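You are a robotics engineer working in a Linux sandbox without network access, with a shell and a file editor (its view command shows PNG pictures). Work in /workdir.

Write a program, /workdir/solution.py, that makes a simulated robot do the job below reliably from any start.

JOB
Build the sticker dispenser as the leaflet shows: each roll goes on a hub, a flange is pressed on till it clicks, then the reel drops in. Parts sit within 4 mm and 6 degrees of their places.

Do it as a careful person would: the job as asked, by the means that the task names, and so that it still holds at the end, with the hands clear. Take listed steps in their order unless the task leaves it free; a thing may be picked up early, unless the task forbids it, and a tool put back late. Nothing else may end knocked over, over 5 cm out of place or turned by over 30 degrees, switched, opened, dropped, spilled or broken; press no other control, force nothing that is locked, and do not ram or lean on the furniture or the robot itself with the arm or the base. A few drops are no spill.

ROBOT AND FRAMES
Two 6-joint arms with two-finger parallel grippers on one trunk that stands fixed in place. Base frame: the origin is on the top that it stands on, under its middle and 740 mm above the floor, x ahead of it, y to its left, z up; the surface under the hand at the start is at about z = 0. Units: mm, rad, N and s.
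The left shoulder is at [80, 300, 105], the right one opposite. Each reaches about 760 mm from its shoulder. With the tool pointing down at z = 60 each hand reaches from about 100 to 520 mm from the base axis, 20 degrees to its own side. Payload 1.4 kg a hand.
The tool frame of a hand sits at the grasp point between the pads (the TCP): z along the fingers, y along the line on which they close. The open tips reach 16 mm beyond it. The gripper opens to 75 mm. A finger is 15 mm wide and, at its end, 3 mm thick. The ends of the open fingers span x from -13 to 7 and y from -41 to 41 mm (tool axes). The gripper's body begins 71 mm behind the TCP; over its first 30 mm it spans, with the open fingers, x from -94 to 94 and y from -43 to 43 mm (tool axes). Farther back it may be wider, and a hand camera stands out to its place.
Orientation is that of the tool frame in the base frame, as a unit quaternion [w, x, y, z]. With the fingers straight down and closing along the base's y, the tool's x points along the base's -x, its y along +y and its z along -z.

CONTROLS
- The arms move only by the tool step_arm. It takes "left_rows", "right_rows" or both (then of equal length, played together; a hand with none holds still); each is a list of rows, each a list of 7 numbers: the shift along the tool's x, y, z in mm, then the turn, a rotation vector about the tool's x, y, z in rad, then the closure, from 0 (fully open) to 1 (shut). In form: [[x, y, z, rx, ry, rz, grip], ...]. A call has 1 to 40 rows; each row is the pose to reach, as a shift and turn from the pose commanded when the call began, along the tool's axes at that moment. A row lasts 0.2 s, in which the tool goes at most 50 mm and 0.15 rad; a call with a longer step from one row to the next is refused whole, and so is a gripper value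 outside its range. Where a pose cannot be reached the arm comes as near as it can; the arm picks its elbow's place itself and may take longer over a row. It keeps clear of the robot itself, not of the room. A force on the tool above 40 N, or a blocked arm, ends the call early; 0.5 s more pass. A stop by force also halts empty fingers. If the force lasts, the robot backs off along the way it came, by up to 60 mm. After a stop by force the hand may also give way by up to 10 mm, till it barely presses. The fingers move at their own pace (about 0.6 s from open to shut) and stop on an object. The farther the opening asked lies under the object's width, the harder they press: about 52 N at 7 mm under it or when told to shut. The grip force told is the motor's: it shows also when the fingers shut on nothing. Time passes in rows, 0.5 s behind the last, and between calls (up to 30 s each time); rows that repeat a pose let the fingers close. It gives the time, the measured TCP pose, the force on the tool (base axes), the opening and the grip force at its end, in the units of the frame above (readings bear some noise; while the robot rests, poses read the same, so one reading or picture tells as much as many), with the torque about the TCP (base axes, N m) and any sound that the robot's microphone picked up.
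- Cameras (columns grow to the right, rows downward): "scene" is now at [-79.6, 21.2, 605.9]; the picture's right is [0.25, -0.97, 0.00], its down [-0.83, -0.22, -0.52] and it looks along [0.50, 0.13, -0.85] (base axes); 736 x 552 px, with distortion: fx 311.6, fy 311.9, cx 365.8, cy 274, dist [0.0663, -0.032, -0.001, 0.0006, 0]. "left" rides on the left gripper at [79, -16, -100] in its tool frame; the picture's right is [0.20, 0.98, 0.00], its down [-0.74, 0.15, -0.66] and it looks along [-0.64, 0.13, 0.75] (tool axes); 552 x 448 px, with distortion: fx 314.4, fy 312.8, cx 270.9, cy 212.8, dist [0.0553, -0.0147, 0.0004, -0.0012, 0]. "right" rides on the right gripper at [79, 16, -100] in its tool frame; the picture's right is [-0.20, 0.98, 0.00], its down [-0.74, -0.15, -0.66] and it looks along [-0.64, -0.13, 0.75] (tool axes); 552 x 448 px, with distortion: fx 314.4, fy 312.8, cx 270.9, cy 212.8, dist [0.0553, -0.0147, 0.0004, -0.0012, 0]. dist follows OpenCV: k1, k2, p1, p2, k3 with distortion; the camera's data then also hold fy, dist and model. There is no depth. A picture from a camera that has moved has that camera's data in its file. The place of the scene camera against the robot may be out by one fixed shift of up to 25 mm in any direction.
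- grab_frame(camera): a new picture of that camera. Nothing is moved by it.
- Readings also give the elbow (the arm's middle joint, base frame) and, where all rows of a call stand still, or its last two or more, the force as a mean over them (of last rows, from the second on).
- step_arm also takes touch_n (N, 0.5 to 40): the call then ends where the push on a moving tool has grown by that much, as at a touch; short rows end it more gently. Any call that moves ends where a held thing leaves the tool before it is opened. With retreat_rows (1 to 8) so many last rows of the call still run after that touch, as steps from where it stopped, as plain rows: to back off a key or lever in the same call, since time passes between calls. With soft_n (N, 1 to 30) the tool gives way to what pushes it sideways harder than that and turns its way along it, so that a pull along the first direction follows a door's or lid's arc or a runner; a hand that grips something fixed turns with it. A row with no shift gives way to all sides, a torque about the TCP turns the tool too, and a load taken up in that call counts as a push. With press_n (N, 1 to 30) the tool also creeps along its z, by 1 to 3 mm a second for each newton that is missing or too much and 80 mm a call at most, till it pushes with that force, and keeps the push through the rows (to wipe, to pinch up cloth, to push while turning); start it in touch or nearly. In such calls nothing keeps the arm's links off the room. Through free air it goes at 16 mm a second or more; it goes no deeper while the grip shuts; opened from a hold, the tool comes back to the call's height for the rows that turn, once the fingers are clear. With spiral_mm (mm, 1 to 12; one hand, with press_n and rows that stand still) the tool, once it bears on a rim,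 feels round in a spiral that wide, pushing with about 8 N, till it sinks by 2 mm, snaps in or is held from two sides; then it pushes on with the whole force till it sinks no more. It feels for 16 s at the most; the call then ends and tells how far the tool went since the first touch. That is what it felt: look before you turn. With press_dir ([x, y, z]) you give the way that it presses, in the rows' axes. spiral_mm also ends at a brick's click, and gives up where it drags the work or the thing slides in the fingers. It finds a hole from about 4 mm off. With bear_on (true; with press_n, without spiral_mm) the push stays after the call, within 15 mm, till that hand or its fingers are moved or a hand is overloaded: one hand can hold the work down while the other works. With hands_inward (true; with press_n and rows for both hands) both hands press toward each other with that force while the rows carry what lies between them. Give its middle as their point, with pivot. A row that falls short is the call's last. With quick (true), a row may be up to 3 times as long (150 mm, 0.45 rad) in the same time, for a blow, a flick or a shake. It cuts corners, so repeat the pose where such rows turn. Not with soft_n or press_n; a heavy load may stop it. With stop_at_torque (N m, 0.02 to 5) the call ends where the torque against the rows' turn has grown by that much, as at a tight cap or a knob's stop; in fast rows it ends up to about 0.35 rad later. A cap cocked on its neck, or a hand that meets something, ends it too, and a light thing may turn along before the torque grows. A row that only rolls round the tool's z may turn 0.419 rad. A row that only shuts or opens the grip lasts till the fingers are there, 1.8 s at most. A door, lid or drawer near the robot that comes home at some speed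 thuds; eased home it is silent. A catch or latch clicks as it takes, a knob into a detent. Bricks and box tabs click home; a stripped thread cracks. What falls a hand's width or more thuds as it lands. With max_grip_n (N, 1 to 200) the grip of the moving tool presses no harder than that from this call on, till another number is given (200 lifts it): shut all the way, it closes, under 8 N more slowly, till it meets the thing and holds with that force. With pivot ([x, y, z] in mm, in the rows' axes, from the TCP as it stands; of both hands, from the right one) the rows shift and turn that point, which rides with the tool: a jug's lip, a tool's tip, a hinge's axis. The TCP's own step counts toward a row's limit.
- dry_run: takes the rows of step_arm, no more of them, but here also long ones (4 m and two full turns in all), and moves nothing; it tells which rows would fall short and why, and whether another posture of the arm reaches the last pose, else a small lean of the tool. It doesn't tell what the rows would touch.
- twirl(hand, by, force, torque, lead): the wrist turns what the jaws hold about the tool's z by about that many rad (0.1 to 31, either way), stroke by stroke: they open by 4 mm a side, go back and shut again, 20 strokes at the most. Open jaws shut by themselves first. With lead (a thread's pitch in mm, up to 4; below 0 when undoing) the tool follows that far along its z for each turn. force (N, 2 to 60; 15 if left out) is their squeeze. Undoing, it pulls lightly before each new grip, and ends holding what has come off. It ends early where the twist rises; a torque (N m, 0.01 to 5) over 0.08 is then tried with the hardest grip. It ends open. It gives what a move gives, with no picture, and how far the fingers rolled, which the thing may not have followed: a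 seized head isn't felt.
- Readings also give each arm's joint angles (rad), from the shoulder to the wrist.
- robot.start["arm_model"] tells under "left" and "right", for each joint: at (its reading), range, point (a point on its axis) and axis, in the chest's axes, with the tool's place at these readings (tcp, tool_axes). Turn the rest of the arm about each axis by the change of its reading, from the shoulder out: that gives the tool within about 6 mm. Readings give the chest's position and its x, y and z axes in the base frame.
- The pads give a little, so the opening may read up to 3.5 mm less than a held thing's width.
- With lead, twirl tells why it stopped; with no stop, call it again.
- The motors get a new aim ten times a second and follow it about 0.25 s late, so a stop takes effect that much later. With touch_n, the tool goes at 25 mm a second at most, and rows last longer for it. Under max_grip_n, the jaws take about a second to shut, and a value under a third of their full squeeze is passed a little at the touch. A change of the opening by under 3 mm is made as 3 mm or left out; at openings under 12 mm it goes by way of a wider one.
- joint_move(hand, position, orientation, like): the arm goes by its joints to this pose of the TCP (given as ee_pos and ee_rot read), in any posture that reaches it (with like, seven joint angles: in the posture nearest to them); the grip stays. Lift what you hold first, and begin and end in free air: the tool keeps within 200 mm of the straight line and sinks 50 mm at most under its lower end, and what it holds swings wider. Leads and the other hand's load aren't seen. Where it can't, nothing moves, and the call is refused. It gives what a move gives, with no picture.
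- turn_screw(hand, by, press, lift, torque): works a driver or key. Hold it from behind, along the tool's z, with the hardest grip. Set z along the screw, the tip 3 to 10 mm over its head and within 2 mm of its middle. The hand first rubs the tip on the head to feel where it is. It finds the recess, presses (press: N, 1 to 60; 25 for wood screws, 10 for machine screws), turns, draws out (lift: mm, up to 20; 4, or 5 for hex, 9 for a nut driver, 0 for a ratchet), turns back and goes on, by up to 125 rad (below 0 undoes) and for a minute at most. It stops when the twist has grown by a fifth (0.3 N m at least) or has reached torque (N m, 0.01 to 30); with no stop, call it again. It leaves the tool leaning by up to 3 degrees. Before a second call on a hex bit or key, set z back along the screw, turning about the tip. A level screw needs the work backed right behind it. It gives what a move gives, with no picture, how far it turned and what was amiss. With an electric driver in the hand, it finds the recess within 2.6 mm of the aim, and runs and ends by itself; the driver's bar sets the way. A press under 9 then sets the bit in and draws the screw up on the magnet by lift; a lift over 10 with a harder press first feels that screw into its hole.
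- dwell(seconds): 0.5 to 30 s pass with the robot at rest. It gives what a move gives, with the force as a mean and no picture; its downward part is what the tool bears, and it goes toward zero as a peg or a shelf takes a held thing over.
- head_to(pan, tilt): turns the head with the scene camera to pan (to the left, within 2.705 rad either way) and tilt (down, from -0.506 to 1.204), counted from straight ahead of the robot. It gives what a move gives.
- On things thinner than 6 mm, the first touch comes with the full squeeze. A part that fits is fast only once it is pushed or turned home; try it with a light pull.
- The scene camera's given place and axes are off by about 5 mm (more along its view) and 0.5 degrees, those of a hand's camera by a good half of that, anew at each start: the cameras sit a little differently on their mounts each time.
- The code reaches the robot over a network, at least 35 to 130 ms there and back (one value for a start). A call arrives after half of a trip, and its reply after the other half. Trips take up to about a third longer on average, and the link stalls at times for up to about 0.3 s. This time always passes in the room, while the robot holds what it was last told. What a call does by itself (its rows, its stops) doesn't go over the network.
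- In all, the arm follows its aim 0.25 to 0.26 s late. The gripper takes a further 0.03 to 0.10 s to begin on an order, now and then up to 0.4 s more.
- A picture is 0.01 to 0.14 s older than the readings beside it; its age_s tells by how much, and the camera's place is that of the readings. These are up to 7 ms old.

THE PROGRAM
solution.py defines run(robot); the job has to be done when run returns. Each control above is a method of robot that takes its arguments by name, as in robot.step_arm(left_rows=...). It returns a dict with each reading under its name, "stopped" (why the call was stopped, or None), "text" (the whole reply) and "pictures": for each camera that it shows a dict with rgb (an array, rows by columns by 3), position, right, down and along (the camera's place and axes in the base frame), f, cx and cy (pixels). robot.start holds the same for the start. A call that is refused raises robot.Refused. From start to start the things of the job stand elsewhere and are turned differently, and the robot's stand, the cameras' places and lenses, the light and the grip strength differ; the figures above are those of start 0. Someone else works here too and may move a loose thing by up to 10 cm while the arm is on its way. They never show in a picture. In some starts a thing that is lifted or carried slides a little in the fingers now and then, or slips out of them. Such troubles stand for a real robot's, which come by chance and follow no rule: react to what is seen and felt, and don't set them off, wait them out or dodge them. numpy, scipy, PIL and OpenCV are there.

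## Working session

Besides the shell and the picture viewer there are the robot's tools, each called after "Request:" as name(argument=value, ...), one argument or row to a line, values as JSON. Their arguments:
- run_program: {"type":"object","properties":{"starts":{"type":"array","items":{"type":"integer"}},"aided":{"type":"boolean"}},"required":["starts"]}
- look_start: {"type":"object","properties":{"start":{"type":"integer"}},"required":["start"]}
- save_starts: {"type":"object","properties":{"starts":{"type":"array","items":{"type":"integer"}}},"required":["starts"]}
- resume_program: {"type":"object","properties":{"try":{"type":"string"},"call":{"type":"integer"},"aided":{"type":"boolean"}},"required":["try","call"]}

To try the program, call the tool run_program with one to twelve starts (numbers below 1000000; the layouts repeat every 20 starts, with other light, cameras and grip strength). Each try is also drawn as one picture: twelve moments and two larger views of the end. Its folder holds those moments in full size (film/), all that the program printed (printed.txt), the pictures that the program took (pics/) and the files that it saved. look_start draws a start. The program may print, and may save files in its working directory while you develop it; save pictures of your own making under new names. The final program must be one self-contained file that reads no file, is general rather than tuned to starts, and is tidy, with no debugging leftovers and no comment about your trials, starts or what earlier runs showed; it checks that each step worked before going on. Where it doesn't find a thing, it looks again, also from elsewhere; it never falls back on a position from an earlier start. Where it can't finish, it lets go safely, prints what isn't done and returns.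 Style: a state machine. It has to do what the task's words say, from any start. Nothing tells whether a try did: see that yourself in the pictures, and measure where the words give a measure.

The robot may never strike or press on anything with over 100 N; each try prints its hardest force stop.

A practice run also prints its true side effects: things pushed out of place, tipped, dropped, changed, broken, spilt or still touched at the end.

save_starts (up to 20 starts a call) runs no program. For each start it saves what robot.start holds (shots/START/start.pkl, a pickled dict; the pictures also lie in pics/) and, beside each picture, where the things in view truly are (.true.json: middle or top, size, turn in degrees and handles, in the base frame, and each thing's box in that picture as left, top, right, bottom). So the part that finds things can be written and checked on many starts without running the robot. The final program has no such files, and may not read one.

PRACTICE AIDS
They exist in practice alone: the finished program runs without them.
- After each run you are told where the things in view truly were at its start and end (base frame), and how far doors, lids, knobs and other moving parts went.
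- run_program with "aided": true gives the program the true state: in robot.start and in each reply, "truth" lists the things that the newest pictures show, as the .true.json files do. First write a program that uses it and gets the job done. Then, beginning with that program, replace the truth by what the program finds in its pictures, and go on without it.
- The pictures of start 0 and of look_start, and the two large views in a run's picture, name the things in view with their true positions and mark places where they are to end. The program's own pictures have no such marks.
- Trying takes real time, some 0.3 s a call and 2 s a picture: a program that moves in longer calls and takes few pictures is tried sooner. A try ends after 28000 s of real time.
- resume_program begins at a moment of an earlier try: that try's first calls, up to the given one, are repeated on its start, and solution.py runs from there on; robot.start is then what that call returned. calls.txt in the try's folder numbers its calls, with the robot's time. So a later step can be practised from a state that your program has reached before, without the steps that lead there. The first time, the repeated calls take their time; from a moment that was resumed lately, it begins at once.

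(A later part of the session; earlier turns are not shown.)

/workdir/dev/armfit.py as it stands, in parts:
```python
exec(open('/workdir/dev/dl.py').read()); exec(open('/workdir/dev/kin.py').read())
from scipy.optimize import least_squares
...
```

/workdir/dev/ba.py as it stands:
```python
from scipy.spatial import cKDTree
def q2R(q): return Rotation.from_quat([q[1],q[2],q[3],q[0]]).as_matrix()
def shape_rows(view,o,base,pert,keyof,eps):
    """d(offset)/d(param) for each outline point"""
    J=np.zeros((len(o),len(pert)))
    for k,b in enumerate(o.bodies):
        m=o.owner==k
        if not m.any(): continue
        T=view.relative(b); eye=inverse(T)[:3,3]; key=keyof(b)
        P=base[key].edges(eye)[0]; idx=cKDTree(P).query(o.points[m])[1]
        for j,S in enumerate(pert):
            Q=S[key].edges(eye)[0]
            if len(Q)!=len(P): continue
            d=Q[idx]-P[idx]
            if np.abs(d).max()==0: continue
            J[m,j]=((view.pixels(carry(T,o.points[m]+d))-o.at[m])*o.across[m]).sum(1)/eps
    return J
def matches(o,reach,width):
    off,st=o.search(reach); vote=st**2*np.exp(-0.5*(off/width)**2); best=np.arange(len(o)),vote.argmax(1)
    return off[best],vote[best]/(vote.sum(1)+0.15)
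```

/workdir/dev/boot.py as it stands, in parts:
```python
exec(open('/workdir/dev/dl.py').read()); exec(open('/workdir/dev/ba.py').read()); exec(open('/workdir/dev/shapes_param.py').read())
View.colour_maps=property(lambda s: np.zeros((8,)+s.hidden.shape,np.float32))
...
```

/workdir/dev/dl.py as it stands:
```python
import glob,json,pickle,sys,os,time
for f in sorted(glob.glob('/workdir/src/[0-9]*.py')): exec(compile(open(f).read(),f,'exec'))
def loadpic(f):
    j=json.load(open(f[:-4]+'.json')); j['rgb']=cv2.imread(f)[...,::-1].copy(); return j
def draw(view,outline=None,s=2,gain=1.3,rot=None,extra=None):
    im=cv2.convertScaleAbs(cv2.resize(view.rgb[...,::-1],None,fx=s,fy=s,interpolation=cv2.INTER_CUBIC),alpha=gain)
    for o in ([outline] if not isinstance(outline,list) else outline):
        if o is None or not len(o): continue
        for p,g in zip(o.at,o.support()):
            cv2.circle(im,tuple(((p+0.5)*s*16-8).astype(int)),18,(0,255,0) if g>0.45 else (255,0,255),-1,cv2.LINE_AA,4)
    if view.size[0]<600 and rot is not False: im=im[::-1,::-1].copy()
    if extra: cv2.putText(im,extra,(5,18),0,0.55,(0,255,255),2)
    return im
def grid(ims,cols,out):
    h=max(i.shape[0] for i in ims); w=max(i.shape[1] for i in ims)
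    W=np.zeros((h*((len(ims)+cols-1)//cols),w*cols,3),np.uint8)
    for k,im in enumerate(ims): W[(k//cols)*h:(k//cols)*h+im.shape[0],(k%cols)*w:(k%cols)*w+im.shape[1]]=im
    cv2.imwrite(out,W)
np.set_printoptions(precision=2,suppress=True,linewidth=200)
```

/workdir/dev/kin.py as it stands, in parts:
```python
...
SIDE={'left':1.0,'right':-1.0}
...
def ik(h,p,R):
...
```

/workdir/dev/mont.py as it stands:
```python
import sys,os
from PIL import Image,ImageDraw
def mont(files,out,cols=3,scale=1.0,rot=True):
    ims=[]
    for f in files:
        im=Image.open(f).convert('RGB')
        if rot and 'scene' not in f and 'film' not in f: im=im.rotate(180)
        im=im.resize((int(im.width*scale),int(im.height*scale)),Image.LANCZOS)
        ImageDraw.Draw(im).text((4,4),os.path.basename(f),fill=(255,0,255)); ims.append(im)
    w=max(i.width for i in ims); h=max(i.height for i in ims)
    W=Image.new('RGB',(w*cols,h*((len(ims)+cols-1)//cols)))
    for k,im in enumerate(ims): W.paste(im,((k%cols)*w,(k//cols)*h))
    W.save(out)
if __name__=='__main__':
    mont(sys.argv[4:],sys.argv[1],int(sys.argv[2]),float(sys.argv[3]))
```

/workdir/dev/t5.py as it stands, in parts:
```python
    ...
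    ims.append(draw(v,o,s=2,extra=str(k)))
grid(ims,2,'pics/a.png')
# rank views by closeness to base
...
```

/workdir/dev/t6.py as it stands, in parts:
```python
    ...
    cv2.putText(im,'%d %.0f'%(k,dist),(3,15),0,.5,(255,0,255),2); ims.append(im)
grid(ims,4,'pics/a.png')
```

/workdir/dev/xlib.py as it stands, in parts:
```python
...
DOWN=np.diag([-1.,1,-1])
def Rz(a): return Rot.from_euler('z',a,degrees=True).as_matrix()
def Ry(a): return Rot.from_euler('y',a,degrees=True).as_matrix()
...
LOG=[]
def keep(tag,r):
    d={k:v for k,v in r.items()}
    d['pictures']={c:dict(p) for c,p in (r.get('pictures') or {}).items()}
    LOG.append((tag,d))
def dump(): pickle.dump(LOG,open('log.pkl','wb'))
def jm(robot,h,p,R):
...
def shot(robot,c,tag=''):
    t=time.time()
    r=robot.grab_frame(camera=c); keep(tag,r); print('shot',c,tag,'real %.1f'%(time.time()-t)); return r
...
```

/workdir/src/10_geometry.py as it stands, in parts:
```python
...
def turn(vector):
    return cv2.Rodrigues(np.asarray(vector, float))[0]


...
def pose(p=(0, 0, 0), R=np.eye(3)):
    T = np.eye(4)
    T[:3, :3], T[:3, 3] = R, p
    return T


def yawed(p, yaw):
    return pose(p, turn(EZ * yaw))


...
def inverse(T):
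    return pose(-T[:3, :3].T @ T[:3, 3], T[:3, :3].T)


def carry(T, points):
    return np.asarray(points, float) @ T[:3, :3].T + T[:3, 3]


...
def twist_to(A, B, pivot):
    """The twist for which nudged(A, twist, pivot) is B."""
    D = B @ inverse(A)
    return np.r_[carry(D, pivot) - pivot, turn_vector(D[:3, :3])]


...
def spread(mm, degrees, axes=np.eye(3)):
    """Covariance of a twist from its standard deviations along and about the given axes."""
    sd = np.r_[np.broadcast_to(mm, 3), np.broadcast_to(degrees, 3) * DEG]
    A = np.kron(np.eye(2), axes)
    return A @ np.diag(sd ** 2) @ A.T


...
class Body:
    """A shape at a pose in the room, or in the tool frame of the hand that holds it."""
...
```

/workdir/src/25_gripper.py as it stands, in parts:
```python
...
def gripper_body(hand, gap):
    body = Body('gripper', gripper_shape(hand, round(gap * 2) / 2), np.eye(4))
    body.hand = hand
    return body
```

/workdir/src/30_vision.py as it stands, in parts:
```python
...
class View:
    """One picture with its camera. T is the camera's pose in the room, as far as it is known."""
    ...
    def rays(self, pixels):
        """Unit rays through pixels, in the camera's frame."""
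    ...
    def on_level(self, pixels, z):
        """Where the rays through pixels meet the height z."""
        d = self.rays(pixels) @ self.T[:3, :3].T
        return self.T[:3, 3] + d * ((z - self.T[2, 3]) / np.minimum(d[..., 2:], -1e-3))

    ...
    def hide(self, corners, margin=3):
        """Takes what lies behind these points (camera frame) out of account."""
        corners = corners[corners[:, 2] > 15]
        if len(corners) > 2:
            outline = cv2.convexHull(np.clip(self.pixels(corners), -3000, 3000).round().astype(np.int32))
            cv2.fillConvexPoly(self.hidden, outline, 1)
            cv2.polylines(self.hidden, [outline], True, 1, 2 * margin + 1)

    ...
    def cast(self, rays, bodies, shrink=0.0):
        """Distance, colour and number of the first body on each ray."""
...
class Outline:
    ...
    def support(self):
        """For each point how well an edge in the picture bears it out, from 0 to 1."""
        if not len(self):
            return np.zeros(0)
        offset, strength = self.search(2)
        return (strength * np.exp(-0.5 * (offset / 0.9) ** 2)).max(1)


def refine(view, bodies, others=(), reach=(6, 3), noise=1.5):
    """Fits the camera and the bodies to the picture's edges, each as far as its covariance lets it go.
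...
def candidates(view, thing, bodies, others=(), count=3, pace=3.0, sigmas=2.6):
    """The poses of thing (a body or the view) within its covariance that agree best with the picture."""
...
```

```bash
cd /workdir; cat dev/e1.py; cut -c1-260 runs/003_start0/printed.txt | head -70
```

```text
def run(robot):
    print(os.getcwd(), os.listdir('.'), os.cpu_count(), dir(robot))
    t=time.time()
    r=robot.step_arm(left_rows=[[0,0,-40,0,0,0,0],[0,0,-80,0,0,0,0]],right_rows=[[0,0,-40,0,0,0,0],[0,0,-80,0,0,0,0]])
    print(time.time()-t, r['text']); print({k:type(v) for k,v in r.items()}); print(list(r['pictures'].keys()))
    jm(robot,'left',np.array([400,300,200.]),DOWN)
    r=shot(robot,'left','a'); print(r['text']); print(r.keys()); print(r.get('truth'))
    for y in (140,30,-80):
        for z in (230,150):
            jm(robot,'right',np.array([520,y,z]),Ry(-25)@DOWN)
            shot(robot,'right','leaf')
        jm(robot,'right',np.array([500,y,230]),Ry(-25)@DOWN)
    jm(robot,'right',np.array([400,-300,200.]),DOWN)
    dump()
/workdir/runs/003_start0 ['.link', 'solution.py', 'printed.txt', 'pics'] 2 ['Refused', '__class__', '__delattr__', '__dict__', '__dir__', '__doc__', '__eq__', '__firstlineno__', '__format__', '__ge__', '__getattr__', '__getattribute__', '__getstate__', '__gt__
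0.6174254417419434 t: 1.0
left_ee_pos: [396.9, 295.1, 147.5]
left_ee_rot: [-0.008, 0.002, 1.0, -0.003]
left_force: [8.3, -0.2, 2.9]
left_wrist_torque: [0.03, 0.09, -0.07]
left_finger_gap: 74.9
left_grip_force: 0.0
left_joint angles: [0.01, 0.457, 0.0, 1.175, 1.525, 1.566, 0.009]
left_elbow: [197.0, 299.1, 342.2]
right_ee_pos: [398.9, -297.0, 142.2]
right_ee_rot: [-0.016, -0.001, 1.0, 0.002]
right_force: [-2.3, -0.1, -1.4]
right_wrist_torque: [-0.01, -0.07, 0.02]
right_finger_gap: 74.9
right_grip_force: 0.1
right_joint angles: [0.007, 0.482, 0.0, 1.164, 1.531, 1.567, 0.005]
right_elbow: [202.0, -299.2, 339.0]
right hand out of reach, approached as far as the arm can: row 1 (row 1: joint 4 at its end (1 is at the shoulder); short by 16.0 mm and 0.0 rad)
left joints allow a turn about the tool's z of: [0.0, 0.0]
right joints allow a turn about the tool's z of: [2.094, -2.094]
chest position: [0.0, -0.0, 104.9]
chest axes: [[1.0, 0.0, 0.0], [0.0, 1.0, 0.0], [0.0, 0.0, 1.0]]
head pan, tilt: [0.258, 1.023]
{'stopped': <class 'NoneType'>, 'text': <class 'str'>, 't': <class 'float'>, 'left_ee_pos': <class 'list'>, 'left_ee_rot': <class 'list'>, 'left_force': <class 'list'>, 'left_wrist_torque': <class 'list'>, 'left_finger_gap': <class 'float'>, 'left_grip_force':
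[]
refused left [400. 300. 200.] it found no way there; nothing moved
shot left a real 0.6
taken
dict_keys(['stopped', 'text', 'taken', 'truth', 'pictures'])
[{'name': 'dispenser base', 'centre': [375.0, 130.0, 52.0], 'size': [220.0, 120.0, 85.0], 'yaw': -90.0, 'tilt': 0, 'foot_top_z': [9.0, 94.0]}, {'name': 'side cheek', 'centre': [440.0, 330.0, 49.0], 'size': [10.0, 90.0, 79.0], 'yaw': 180.0, 'tilt': 0, 'foot_top
refused right [520 140 230] it found no way there; nothing moved
shot right leaf real 0.4
refused right [520 140 150] it found no way there; nothing moved
shot right leaf real 0.4
refused right [500 140 230] it found no way there; nothing moved
refused right [520  30 230] it found no way there; nothing moved
shot right leaf real 0.4
refused right [520  30 150] it found no way there; nothing moved
shot right leaf real 0.4
refused right [500  30 230] it found no way there; nothing moved
refused right [520 -80 230] it found no way there; nothing moved
shot right leaf real 0.5
jm right [520 -80 150] err [-2.5 -0.6  4.7] [ 0.3 -0.5  0.4] q [0.475, 0.949, 0.0, 0.304, 1.482, 1.763, 0.429] F [2.7, 2.0, 0.3] None t 2.9 real 0.8
shot right leaf real 0.5
refused right [500 -80 230] it found no way there; nothing moved
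refused right [ 400. -300.  200.] it found no way there; nothing moved
```

```bash
cd /workdir; cat > dev/e5.py <<'E'
def both(robot,rows,tag,pic=False):
    rows=[[float(x) for x in r]+[0] for r in rows]
    r=robot.step_arm(left_rows=rows,right_rows=rows); keep(tag,r); LOG[-1][1]['rows']=rows
    if pic:
        shot(robot,'left','pic'); shot(robot,'right','pic')
def run(robot):
    tr={t['name']:t for t in robot.start['truth']}
    bx,by,_=tr['green work board']['centre']
    LOG.append(('start',robot.start))
    for h,s in (('left',1),('right',-1)):
        keep('jm',jm(robot,h,np.array([300,s*300,200.]),Ry(-25)@DOWN))
    for h,s in (('left',1),('right',-1)):
        keep('jm',jm(robot,h,np.array([bx-10,by+s*170,150.]),Rz(-s*20)@Ry(-12)@DOWN))
    both(robot,[[0]*6],'hold',True)
    for ax in range(6):
        u=np.eye(6)[ax]*(1.5 if ax<3 else 0.006)
        for k,sg in enumerate([1]*6+[-1]*12+[1]*6):
            both(robot,[u*sg],'step',k%3==2 and ax in(0,1,2))
    rng=np.random.default_rng(0)
    for k in range(8):
        d=np.r_[rng.uniform(-8,8,3),rng.uniform(-.05,.05,3)]
        both(robot,[d],'rand'); both(robot,[[0]*6]*3,'hold')
        A=np.array([6,6,6,.02,.02,.02])
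        both(robot,[A*(-0.75)**i for i in range(10)]+[A*0],'dither')
        both(robot,[-d],'rand')
    dump()
E
cat dev/kin.py dev/xlib.py dev/e5.py > solution.py
```

```text
(no output)
```

Request:
run_program(
  starts=[11],
  aided=true,
)

```text
start 11: the program ran to its end; ended at 169 s after 231 calls; force stops 0; side effects: none; picture: runs/007_start11/film.png
truly, at the start (base frame, mm): dispenser base middle [375.0, 30.0, 52.0], turned -90.0 degrees; side cheek middle [440.0, 230.0, 49.0], turned 180.0 degrees; reel hub middle [349.0, 245.0, 53.0], turned 107.0 degrees; yellow sticker roll middle [400.0, -322.0, 27.0], turned -172.0 degrees; side cheek middle [440.0, -170.0, 49.0], turned 180.0 degrees; reel hub middle [335.0, -155.0, 55.0], turned 90.0 degrees; red sticker roll middle [419.0, 383.0, 27.0], turned -116.0 degrees; peel bar middle [254.0, 30.0, 23.0], turned -90.0 degrees; reel flange middle [209.0, 374.0, 13.0], turned -145.0 degrees; reel flange middle [240.0, -175.0, 15.0], turned 66.0 degrees; yellow t-shirt middle [329.0, -528.0, 32.0], its own corners (two of the hem, then the upper outer ends) [[325.0, -449.0, 1.0], [333.0, -521.0, 1.0], [231.0, -577.0, 1.0], [406.0, -473.0, 1.0]], the middle of its top edge [307.0, -612.0, 5.0], 20% lying open; green work board middle [355.0, 30.0, 12.0], turned -90.0 degrees; sticker dispenser leaflet middle [623.0, 50.0, 133.0], turned -92.0 degrees; duster middle [282.0, 595.0, 20.0], its own corners [[341.0, 618.0, 1.0], [401.0, 563.0, 24.0], [206.0, 548.0, 1.0], [282.0, 695.0, 1.0]], 23% lying open
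truly, at the end (base frame, mm): dispenser base middle [375.0, 30.0, 52.0], turned -90.0 degrees; side cheek middle [440.0, 230.0, 49.0], turned 180.0 degrees; reel hub middle [349.0, 245.0, 53.0], turned 107.0 degrees; yellow sticker roll middle [400.0, -322.0, 27.0], turned -172.0 degrees; side cheek middle [440.0, -170.0, 49.0], turned 180.0 degrees; reel hub middle [335.0, -155.0, 55.0], turned 90.0 degrees; red sticker roll middle [419.0, 383.0, 27.0], turned -116.0 degrees; peel bar middle [254.0, 30.0, 23.0], turned -90.0 degrees; reel flange middle [209.0, 374.0, 13.0], turned -145.0 degrees; reel flange middle [240.0, -175.0, 15.0], turned 66.0 degrees; green work board middle [355.0, 30.0, 12.0], turned -90.0 degrees; sticker dispenser leaflet middle [623.0, 50.0, 133.0], turned -92.0 degrees; yellow t-shirt middle [329.0, -528.0, 32.0], its own corners (two of the hem, then the upper outer ends) [[325.0, -449.0, 1.0], [333.0, -521.0, 1.0], [231.0, -577.0, 1.0], [406.0, -473.0, 1.0]], the middle of its top edge [307.0, -612.0, 5.0], 20% lying open; duster middle [282.0, 595.0, 20.0], its own corners [[341.0, 618.0, 1.0], [401.0, 563.0, 24.0], [206.0, 548.0, 1.0], [282.0, 695.0, 1.0]], 23% lying open
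jm left [300. 300. 200.] err [-0.3 -1.8  4.5] [-0.1 -0.1 -0.1] q [0.007, -0.309, 0.0, 1.778, 1.232, 1.573, 0.005] F [1.4, -0.5, 3.1] None t 1.3 real 0.8
jm right [ 300. -300.  200.] err [ 0.3  0.1 -1.3] [ 0.2  0.2 -0.1] q [-0.002, -0.307, 0.0, 1.801, 1.216, 1.567, 0.0] F [2.1, 0.9, 2.9] None t 2.6 real 0.8
jm left [345. 200. 150.] err [ 1.5 -0.4 -1.1] [-0.3 -0.3  0.5] q [0.335, 0.089, 0.0, 1.623, 1.213, 1.567, -0.003] F [-0.7, 0.8, -2.5] None t 3.6 real 0.6
jm right [ 345. -140.  150.] err [ 0.5 -0.1 -1.8] [ 0.  -0.1  0. ] q [0.506, 0.187, 0.0, 1.513, 1.232, 1.602, 0.154] F [-3.1, -2.3, -3.5] None t 4.7 real 0.7
shot left pic real 1.1
shot right pic real 0.6
shot left pic real 0.6
shot right pic real 0.5
shot left pic real 0.8
shot right pic real 0.5
shot left pic real 0.6
shot right pic real 0.5
shot left pic real 0.8
shot right pic real 0.5
shot left pic real 0.6
shot right pic real 0.5
shot left pic real 1.2
shot right pic real 0.6
shot left pic real 0.6
shot right pic real 0.5
shot left pic real 0.8
shot right pic real 0.4
shot left pic real 0.5
shot right pic real 0.5
shot left pic real 0.8
shot right pic real 0.5
shot left pic real 0.6
shot right pic real 0.6
shot left pic real 0.8
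shot right pic real 0.5
shot left pic real 0.6
shot right pic real 0.5
shot left pic real 0.8
shot right pic real 0.4
shot left pic real 0.6
shot right pic real 0.5
shot left pic real 0.8
shot right pic real 0.5
shot left pic real 0.6
shot right pic real 0.5
shot left pic real 0.7
shot right pic real 0.5
shot left pic real 0.6
shot right pic real 0.5
shot left pic real 0.8
shot right pic real 0.5
shot left pic real 0.6
shot right pic real 0.5
shot left pic real 0.7
shot right pic real 0.5
shot left pic real 0.5
shot right pic real 0.5
shot left pic real 0.7
shot right pic real 0.4
```

```bash
cd /workdir; cat > dev/t7.py <<'E'
exec(open('/workdir/dev/dl.py').read()); exec(open('/workdir/dev/kin.py').read()); exec(open('/workdir/dev/ba.py').read())
import matplotlib; matplotlib.use('Agg'); import matplotlib.pyplot as plt
L=pickle.load(open('runs/007_start11/log.pkl','rb'))
fig,ax=plt.subplots(6,2,figsize=(18,13))
for c,h in enumerate(('left','right')):
    s=SIDE[h]; Rz=lambda a:turn(EZ*a*DEG); 
    C=pose((345,30+s*170,150),Rz(-s*20)@turn(-EY*12*DEG)@np.diag([-1.,1,-1])); A=[];B=[];tags=[]
    for t,d in L:
        if 'rows' not in d: continue
        r=np.array(d['rows'][-1]); C=C@pose(r[:3],turn(r[3:6]))
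        T=pose(d[h+'_ee_pos'],q2R(d[h+'_ee_rot'])); A.append(ik(h,C[:3,3],C[:3,:3])); B.append(ik(h,T[:3,3],T[:3,:3])); tags.append(t)
    A=np.array(A)/DEG;B=np.array(B)/DEG
    for j in range(6):
        ax[j,c].plot(A[:,j]-A[0,j],'b.-',lw=.5); ax[j,c].plot(B[:,j]-A[0,j],'r.-',lw=.5); ax[j,c].plot(B[:,j]-A[:,j],'g-'); ax[j,c].grid(); ax[j,c].set_ylim(-2.5,2.5)
    print(h); 
    for k in range(len(tags)-32,len(tags)-12): print(tags[k],B[k]-A[k])
plt.tight_layout(); plt.savefig('pics/a.png',dpi=90)
E
python3 dev/t7.py
```

```text
Traceback (most recent call last):
  File "/workdir/dev/t7.py", line 2, in <module>
    import matplotlib; matplotlib.use('Agg'); import matplotlib.pyplot as plt
    ^^^^^^^^^^^^^^^^^
ModuleNotFoundError: No module named 'matplotlib'
```

```bash
cd /workdir; cat >> dev/dl.py <<'E'
def plot(series,lo,hi,w=800,h=170,title=''):
    im=np.full((h,w,3),255,np.uint8); cols=[(255,0,0),(0,0,255),(0,150,0),(0,0,0),(200,0,200)]
    Y=lambda y:(h-1-(np.asarray(y)-lo)/(hi-lo)*(h-1))
    st=10**np.floor(np.log10((hi-lo)/2.01))
    for g in np.arange(np.ceil(lo/st)*st,hi,st): cv2.line(im,(0,int(Y(g))),(w,int(Y(g))),(210,210,210) if abs(g)>1e-9 else (120,120,120))
    for y,c in zip(series,cols):
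        p=np.c_[np.linspace(2,w-3,len(y)),Y(y)].astype(np.int32); cv2.polylines(im,[p],False,c,1,cv2.LINE_AA)
    cv2.putText(im,title+' grid %g'%st,(3,12),0,.45,(0,0,0)); cv2.rectangle(im,(0,0),(w-1,h-1),(0,0,0)); return im
E
python3 - <<'E'
s=open('/workdir/dev/t7.py').read()
s=s.replace("import matplotlib; matplotlib.use('Agg'); import matplotlib.pyplot as plt\n","").replace("fig,ax=plt.subplots(6,2,figsize=(18,13))","ims=[None]*12")
s=s.replace("ax[j,c].plot(A[:,j]-A[0,j],'b.-',lw=.5); ax[j,c].plot(B[:,j]-A[0,j],'r.-',lw=.5); ax[j,c].plot(B[:,j]-A[:,j],'g-'); ax[j,c].grid(); ax[j,c].set_ylim(-2.5,2.5)","ims[2*j+c]=plot([A[:,j]-A[0,j],B[:,j]-A[0,j],B[:,j]-A[:,j]],-2.5,2.5,title=h+str(j))")
s=s.replace("plt.tight_layout(); plt.savefig('pics/a.png',dpi=90)","grid(ims,2,'pics/a.png')")
open('/workdir/dev/t7.py','w').write(s)
E
python3 dev/t7.py
```

```text
left
rand [-0.27  0.09 -0.01  0.01 -0.2   0.06]
hold [-0.31  0.08  0.   -0.01 -0.32  0.03]
dither [-0.15  0.02  0.1  -0.13 -0.07 -0.19]
rand [ 0.02  0.38 -0.27  0.5   0.13 -0.25]
rand [ 0.33 -0.69  0.75 -0.48  0.21 -0.29]
hold [ 0.03 -0.52  0.61 -0.38  0.18 -0.12]
dither [-0.01 -0.17  0.28 -0.22 -0.06  0.19]
rand [-0.13  0.23 -0.02 -0.02 -0.25  0.1 ]
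rand [-0.13 -0.38 -0.03 -0.21 -0.13  0.02]
hold [-0.2  -0.32 -0.08 -0.13 -0.28 -0.03]
dither [-0.03 -0.14  0.22 -0.08 -0.01  0.01]
rand [-0.07  0.24  0.33  0.25  0.11  0.01]
rand [-0.35 -0.39  0.34 -0.35 -0.28 -0.33]
hold [-0.17 -0.34  0.26 -0.3  -0.15 -0.27]
dither [-0.08 -0.08  0.03 -0.01 -0.3  -0.16]
rand [ 0.29  0.48 -0.4   0.32  0.36  0.23]
rand [ 0.02 -0.34 -0.   -0.13  0.1  -0.02]
hold [-0.06 -0.18  0.04  0.    0.05  0.01]
dither [ 0.13  0.19  0.01 -0.11  0.17  0.18]
rand [-0.08  0.16  0.52 -0.34 -0.03  0.13]
right
rand [ 0.12 -0.17  0.52 -0.49  0.31 -0.13]
hold [ 0.1  -0.18  0.56 -0.52  0.31 -0.14]
dither [-0.03 -0.07  0.21 -0.13  0.01 -0.14]
rand [-0.01  0.49 -0.78  0.62 -0.11 -0.12]
rand [-0.25 -0.28  0.07 -0.11 -0.07  0.2 ]
hold [-0.15 -0.29  0.01 -0.08 -0.17  0.2 ]
dither [-0.06 -0.21  0.06  0.04 -0.15 -0.06]
rand [ 0.12  0.5  -0.28  0.33  0.17 -0.39]
rand [ 0.3   0.09 -0.13 -0.23  0.26  0.23]
hold [ 0.29  0.11 -0.15 -0.22  0.26  0.23]
dither [ 0.03 -0.02  0.15  0.05  0.08 -0.02]
rand [-0.09  0.03  0.61 -0.06 -0.1  -0.32]
rand [ 0.1  -0.48  0.65 -0.26  0.03  0.05]
hold [ 0.12 -0.54  0.69 -0.32  0.17  0.05]
dither [ 0.21 -0.12  0.16 -0.1   0.15  0.14]
rand [-0.12  0.11  0.13  0.01  0.03 -0.14]
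rand [-0.11 -0.5  -0.12  0.1   0.   -0.26]
hold [ 0.05 -0.49 -0.1   0.08  0.01 -0.33]
dither [ 0.03 -0.03  0.06 -0.06 -0.02 -0.09]
rand [0.25 0.37 0.17 0.01 0.25 0.32]
```

View /workdir/pics/a.png

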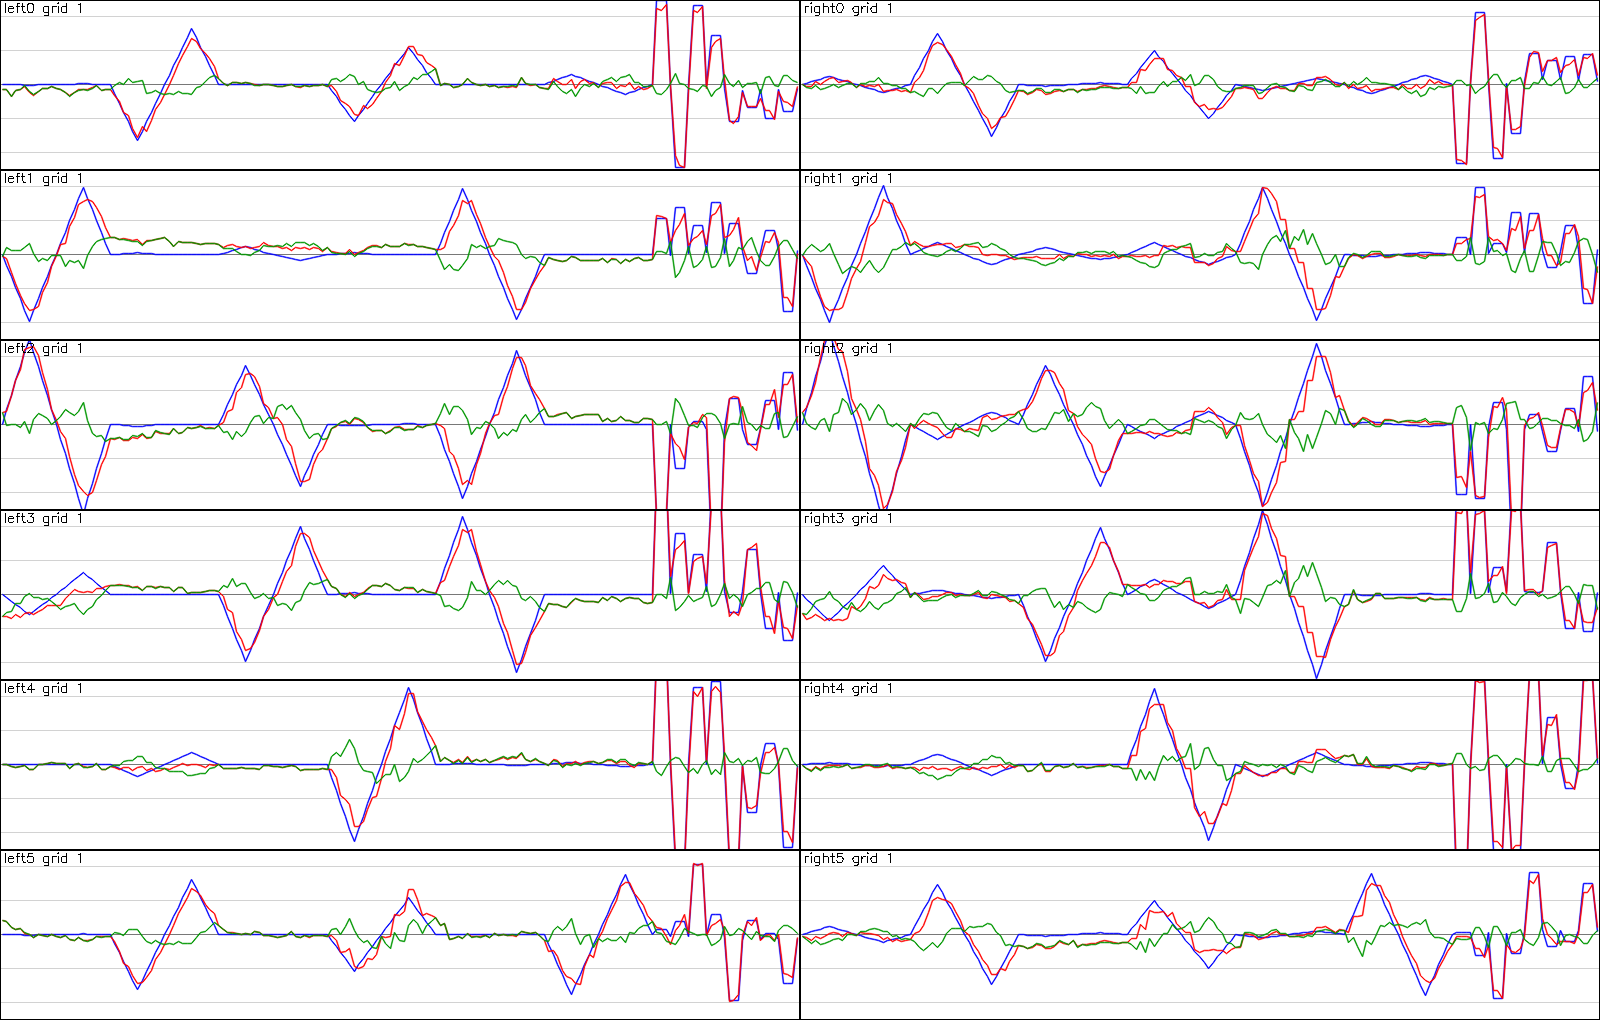

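```bash
cd /workdir; python3 dev/mont.py pics/m1.png 4 0.62 $(for s in 1 2 3 5 7 8 10 12 13 15 16 19; do ls shots/$s/pics/*scene.png; done)
```

```text
(no output)
```

View /workdir/pics/m1.png

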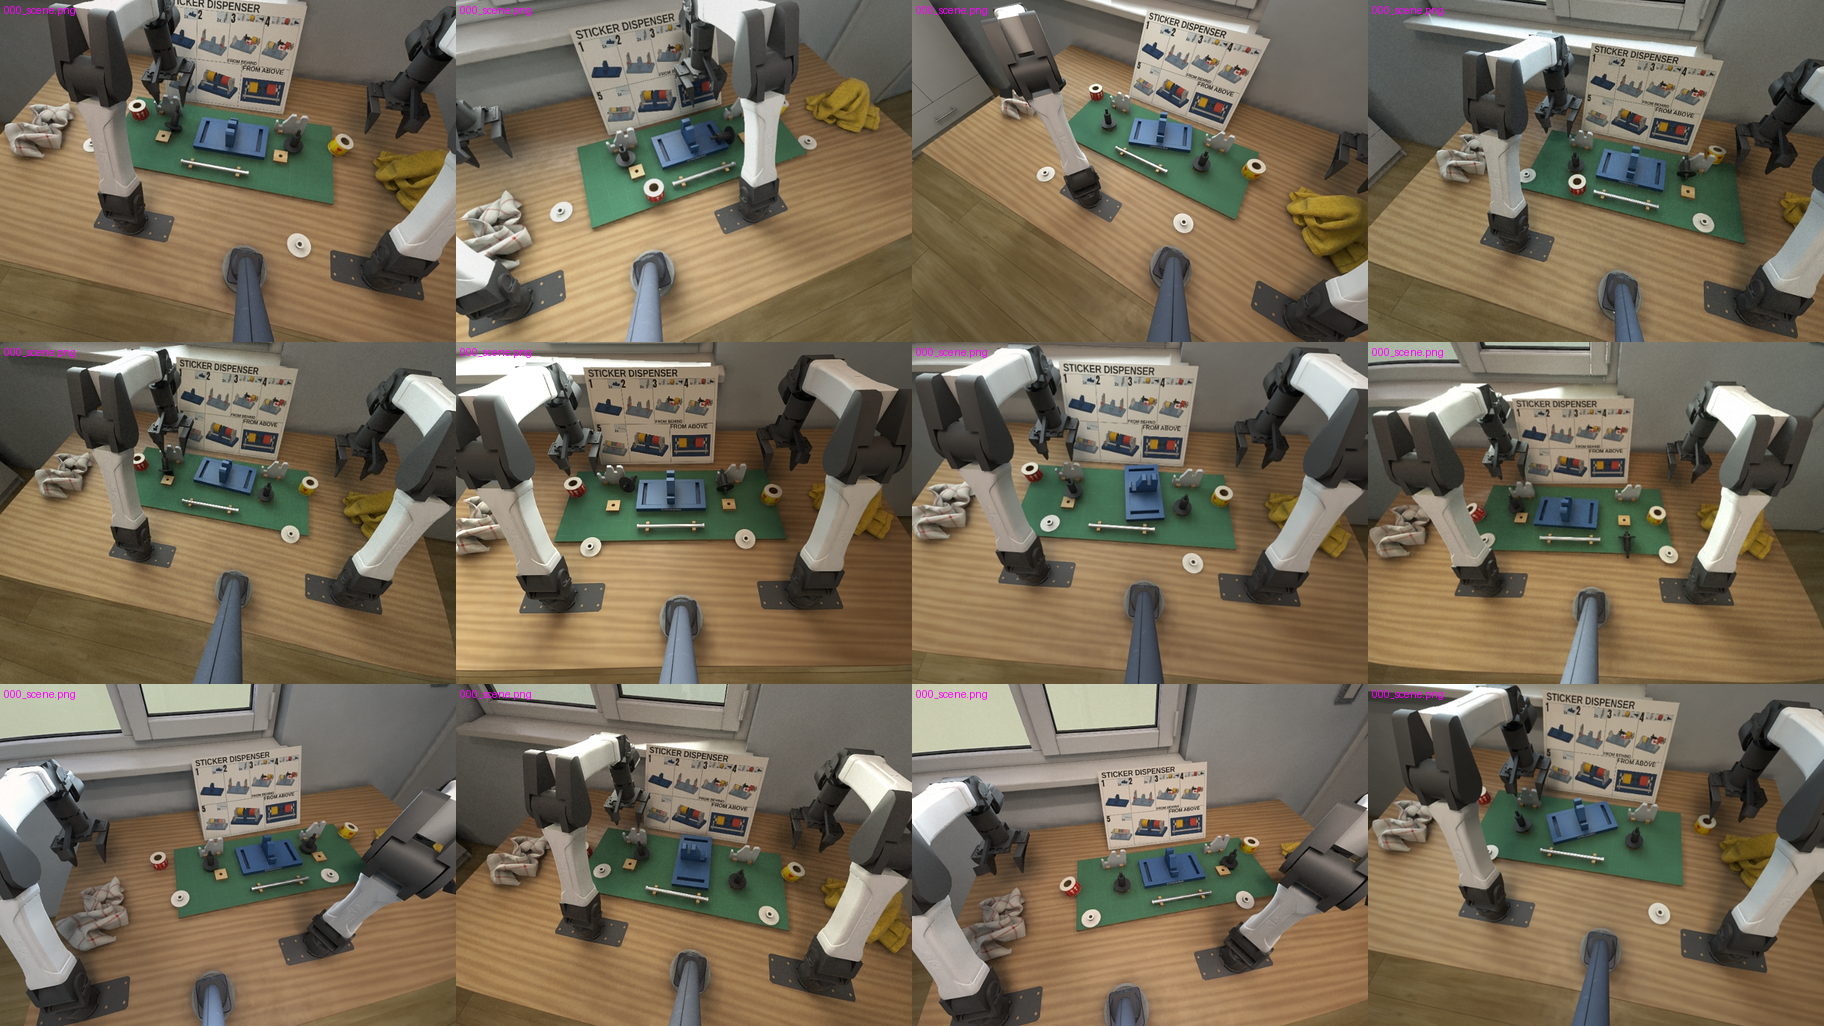

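```bash
cd /workdir; cat > dev/common.py <<'E'
exec(open('/workdir/dev/dl.py').read())
def q2R(q): return Rotation.from_quat([q[1],q[2],q[3],q[0]]).as_matrix()
KIND={'reel hub':'hub','reel flange':'flange','red sticker roll':'red','yellow sticker roll':'yellow','side cheek':'cheek','peel bar':'bar','dispenser base':'base','green work board':'board'}
def from_truth(truth):
    B=[]
    for t in truth:
        k=KIND.get(t['name']); c=np.array(t['centre']); T=None
        if k=='board': T=pose((c[0],c[1],9))
        elif k=='base': T=yawed((c[0],c[1],9),t['yaw']*DEG)
        elif k=='cheek': T=yawed((c[0],c[1],9),np.pi)
        elif k=='bar': T=pose(c,turn(EX*np.pi/2))
        elif k and t.get('tilt')==0: T=pose((c[0],c[1],t['foot_top_z'][0]))
        if T is not None: B.append(Body(k,SHAPES[k],T))
    return B
def set_gripper(v,h,gap,M):
    v.mount=M; g=gripper_body(h,gap)
    for hl in g.shape.hulls: v.hide(carry(inverse(M),hl[2]))
    return g
E
cat > dev/col.py <<'E'
exec(open('/workdir/dev/common.py').read())
View.colour_maps=property(lambda s: np.zeros((8,)+s.hidden.shape,np.float32))
D=pickle.load(open('dev/views.pkl','rb')); out=[]
def sample(v,B,tag):
    ys,xs=np.mgrid[2:v.size[1]-2:2,2:v.size[0]-2:2]; px=np.c_[xs.ravel(),ys.ravel()]
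    far,col,wh=v.cast(v.rays(px),B)
    P=v.on_level(px,0); b=[x for x in B if x.name=='board'][0].T[:3,3]
    table=(wh<0)&(P[:,0]>120)&(P[:,0]<b[0]+150)&(abs(P[:,1]-b[1])<420)
    lab=np.where(table,WOOD,np.where(wh<0,255,col)).astype(np.uint8).reshape(xs.shape)
    lab[v.hidden[ys,xs]>0]=255
    ok=(cv2.erode(lab,np.ones((3,3)))==cv2.dilate(lab,np.ones((3,3))))&(lab<7)
    out.append((tag,v.image[ys,xs][ok],lab[ok]))
for d in D[::2]:
    v=View(d['pic'],d['h']); g=set_gripper(v,d['h'],75,d['M']); v.T=d['T']; sample(v,from_truth(d['truth']),(d['s'],d['h']))
for s in range(20):
    f=glob.glob(f'shots/{s}/pics/*scene.png')[0]; st=pickle.load(open(f'shots/{s}/start.pkl','rb'))
    tr=json.load(open(f[:-4]+'.true.json')); B=from_truth(tr); v=View(st['pictures']['scene']); v.home=v.T; v.cov=spread(6,.5)
    v.T=candidates(v,v,B)[0]; o,_=refine(v,B); print(s,o.support().mean().round(2),twist_to(v.home,v.T,v.T[:3,3])*[1,1,1,57,57,57])
    sample(v,B,(s,'scene'))
pickle.dump(out,open('dev/col.pkl','wb'))
for tag,c,l in out[::4]:
    print(tag,*['%d:%s'%(k,np.median(c[l==k],0).astype(int)) for k in range(7) if (l==k).sum()>8])
E
python3 dev/col.py
```

```text
Traceback (most recent call last):
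  File "/workdir/dev/col.py", line 17, in <module>
    tr=json.load(open(f[:-4]+'.true.json')); B=from_truth(tr); v=View(st['pictures']['scene']); v.home=v.T; v.cov=spread(6,.5)
                                               ~~~~~~~~~~^^^^
  File "<string>", line 7, in from_truth
TypeError: string indices must be integers, not 'str'
```

```bash
cd /workdir; python3 -c "
import json,glob
j=json.load(open(glob.glob('shots/0/pics/*scene.true.json')[0])); print(list(j.keys()))"; sed -i "s/B=from_truth(tr); v=View(st/B=from_truth(tr['things']); v=View(st/" dev/col.py; python3 dev/col.py
```

```text
['time_s', 'things']
0 0.64 [ 9.22  8.85 -8.63 -0.51 -0.56  0.14]
1 0.66 [-5.94  8.05 -1.5  -0.2  -0.01  0.19]
2 0.59 [ 3.74 -9.95 -3.23 -0.55 -0.54 -0.17]
3 0.7 [-14.46 -10.8   -3.83  -0.23   0.33   0.07]
4 0.56 [ 4.17 -1.97  1.16 -0.12 -0.22 -0.09]
5 0.67 [ 1.98 15.06 -2.22  0.16 -0.71 -0.11]
6 0.68 [-5.24 -2.15 -0.31  0.24  0.29  0.31]
7 0.62 [ -7.61 -13.02   0.45  -0.19  -0.3   -0.58]
8 0.68 [-14.01  -2.53  -1.19   0.17   0.08   0.11]
9 0.66 [-13.59  -9.31  -1.62  -0.3   -0.19  -0.11]
10 0.65 [ 11.36   0.58 -11.28   0.14  -0.11  -0.15]
11 0.66 [-1.72 -7.4  -6.44  0.01  0.18 -0.14]
12 0.61 [ -5.63 -13.49  -7.47  -0.06   0.4   -0.07]
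13 0.62 [ 4.19  3.63 -5.8  -0.09  0.01  0.02]
14 0.59 [-7.03 -2.97 -2.88  0.48  0.04 -0.57]
15 0.59 [-14.64 -10.19   1.99  -0.57   0.14   0.07]
16 0.64 [ -1.47   2.79 -10.54   0.27   0.34   0.6 ]
17 0.67 [-8.5  -1.22  0.23  0.13 -0.2  -0.03]
18 0.67 [-14.37   1.67  -8.96   0.42   0.39   0.21]
19 0.61 [  8.15 -12.46   0.14   0.     0.4    0.11]
(19, 'left') 0:[ 75 119  91] 1:[235 200 159] 2:[ 50  77 106] 3:[38 41 42] 4:[188 184 172] 6:[159  45  33]
(19, 'left') 0:[ 72 109  81] 1:[129 105  68] 2:[ 80 102 131] 3:[43 43 41] 4:[100 100  90] 6:[123  38  28]
(19, 'left') 0:[57 89 65] 1:[140 110  81] 2:[ 48  77 114] 3:[49 51 50] 4:[84 84 77] 6:[126  29  19]
(19, 'right') 0:[64 97 73] 1:[169 135  97] 2:[ 57  86 119] 3:[46 48 48] 4:[80 84 77]
(19, 'right') 0:[ 67 106  82] 1:[150 115  78] 2:[ 91 113 142] 3:[30 31 30] 4:[128 126 116] 5:[158 118   6]
(19, 'right') 0:[61 94 70] 1:[154 126  91] 2:[ 69  97 127] 3:[38 39 39] 4:[93 95 88]
(11, 'left') 0:[53 81 58] 1:[117  80  63] 2:[ 48  78 113] 3:[35 35 33] 4:[79 84 76]
(11, 'left') 0:[48 74 54] 1:[111  80  58] 2:[ 64  87 116] 3:[22 23 19] 4:[84 85 78]
(11, 'left') 0:[55 85 61] 1:[90 75 46] 2:[64 80 97] 3:[29 30 27] 4:[102 102  93]
(11, 'right') 0:[49 72 48] 1:[123  87  50] 2:[54 63 75] 3:[27 25 22] 4:[93 90 79]
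(11, 'right') 0:[49 72 49] 1:[161 123  81] 2:[45 58 76] 3:[39 37 34] 4:[113 109  95]
(11, 'right') 0:[57 80 55] 1:[122  92  59] 2:[51 67 85] 3:[39 37 33] 4:[88 86 75]
(17, 'left') 0:[ 68 103  76] 1:[162 129  92] 2:[ 62  88 118] 3:[43 44 44] 4:[125 125 115] 6:[138  35  25]
(17, 'left') 0:[63 95 69] 1:[198 166 117] 2:[ 58  81 110] 3:[46 47 46] 4:[130 130 121] 6:[88 30 23]
(17, 'left') 0:[59 92 67] 1:[167 134  92] 2:[56 72 97] 3:[39 40 38] 4:[130 132 123] 6:[116  38  29]
(17, 'right') 0:[ 67 100  69] 1:[163 122  79] 3:[66 63 57] 4:[125 126 113] 5:[133 103  10]
(17, 'right') 0:[ 68 101  70] 1:[173 129  83] 2:[46 65 87] 3:[44 43 39] 4:[135 133 118] 5:[137 107  11]
(17, 'right') 0:[ 81 117  82] 1:[217 172 116] 2:[ 64  87 116] 3:[52 53 48] 4:[157 154 136] 6:[137  54  42]
(3, 'scene') 0:[ 72 114  86] 1:[163 134  98] 2:[ 94 124 160] 3:[44 46 44] 4:[140 134 123] 5:[128  98   6] 6:[104  37  27]
(7, 'scene') 0:[60 98 71] 1:[154 128  92] 2:[ 78 104 131] 3:[36 39 36] 4:[89 89 77] 5:[114  90   4] 6:[81 29 19]
(11, 'scene') 0:[ 71 105  76] 1:[182 144  99] 2:[ 87 113 144] 3:[43 43 40] 4:[141 139 127]
(15, 'scene') 0:[57 86 61] 1:[136 105  71] 2:[51 71 96] 3:[33 32 29] 4:[119 115 102] 6:[133 128 115]
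(19, 'scene') 0:[60 94 68] 1:[147 121  88] 2:[ 74 100 129] 3:[37 39 38] 4:[113 111  99] 5:[122  87   5] 6:[101  35  27]
```

```bash
cd /workdir; cat > dev/col2.py <<'E'
exec(open('/workdir/dev/common.py').read())
out=pickle.load(open('dev/col.pkl','rb')); F={k:[] for k in range(7)}; G=[]
for tag,c,l in out:
    if (l==0).sum()<200: continue
    L=np.log(c+8); g=np.median(L[l==0],0); G.append(g); L=L-g
    f=np.c_[L[:,0]-L[:,1],L[:,2]-L[:,1],L.mean(1)]
    for k in F:
        x=f[l==k]; F[k].append(x[np.random.permutation(len(x))[:300]])
G=np.array(G); print('green',np.exp(G.mean(0)),(G[:,0]-G[:,1]).mean(),(G[:,0]-G[:,1]).std(),(G[:,2]-G[:,1]).mean(),(G[:,2]-G[:,1]).std(),G[:,1].std())
cols=[(0,160,0),(60,140,200),(255,80,0),(0,0,0),(180,180,180),(0,220,220),(0,0,255)]
A=np.full((800,800,3),255,np.uint8); B=A.copy()
for k in F:
    f=np.vstack(F[k]); print(k,len(f),np.percentile(f,[3,16,50,84,97],axis=0).T.round(2).tolist())
    for x in f[np.random.permutation(len(f))[:4000]]:
        cv2.circle(A,(int(200+x[0]*300),int(250-x[1]*250)),1,cols[k],-1); cv2.circle(B,(int(400+(x[0]-x[1])*150),int(400-x[2]*220)),1,cols[k],-1)
for g in np.arange(-3,3,.5):
    cv2.line(A,(int(200+g*300),0),(int(200+g*300),800),(200,0,200) if g==0 else (220,220,220)); cv2.line(A,(0,int(250-g*250)),(800,int(250-g*250)),(200,0,200) if g==0 else (220,220,220))
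    cv2.line(B,(int(400+g*150),0),(int(400+g*150),800),(200,0,200) if g==0 else (220,220,220)); cv2.line(B,(0,int(400-g*220)),(800,int(400-g*220)),(200,0,200) if g==0 else (220,220,220))
grid([A,B],2,'pics/a.png')
E
python3 dev/col2.py
```

```text
green [ 69.93 101.97  76.12] -0.3772413 0.032520715 -0.2924127 0.029839618 0.14508016
0 26700 [[-0.06, -0.03, -0.0, 0.03, 0.09], [-0.03, -0.02, 0.0, 0.02, 0.05], [-0.46, -0.19, -0.0, 0.13, 0.3]]
1 26589 [[0.41, 0.53, 0.59, 0.64, 0.68], [-0.24, -0.11, -0.06, -0.0, 0.2], [-0.7, -0.02, 0.39, 0.62, 0.8]]
2 25415 [[-0.18, -0.07, 0.07, 0.18, 0.25], [0.4, 0.47, 0.56, 0.63, 0.71], [-0.97, -0.54, 0.11, 0.4, 0.59]]
3 21207 [[0.29, 0.33, 0.36, 0.4, 0.43], [0.13, 0.19, 0.25, 0.28, 0.31], [-1.24, -0.93, -0.56, -0.17, 0.23]]
4 25529 [[0.3, 0.34, 0.38, 0.43, 0.55], [-0.0, 0.17, 0.21, 0.23, 0.26], [-0.4, 0.05, 0.35, 0.7, 0.99]]
5 3645 [[0.46, 0.51, 0.63, 0.83, 1.53], [-2.41, -2.03, -1.47, -0.91, -0.38], [-0.71, -0.51, -0.32, -0.09, 0.19]]
6 5678 [[0.53, 0.88, 1.37, 1.73, 1.87], [-0.13, -0.06, 0.04, 0.12, 0.17], [-0.84, -0.66, -0.42, 0.12, 0.57]]
```

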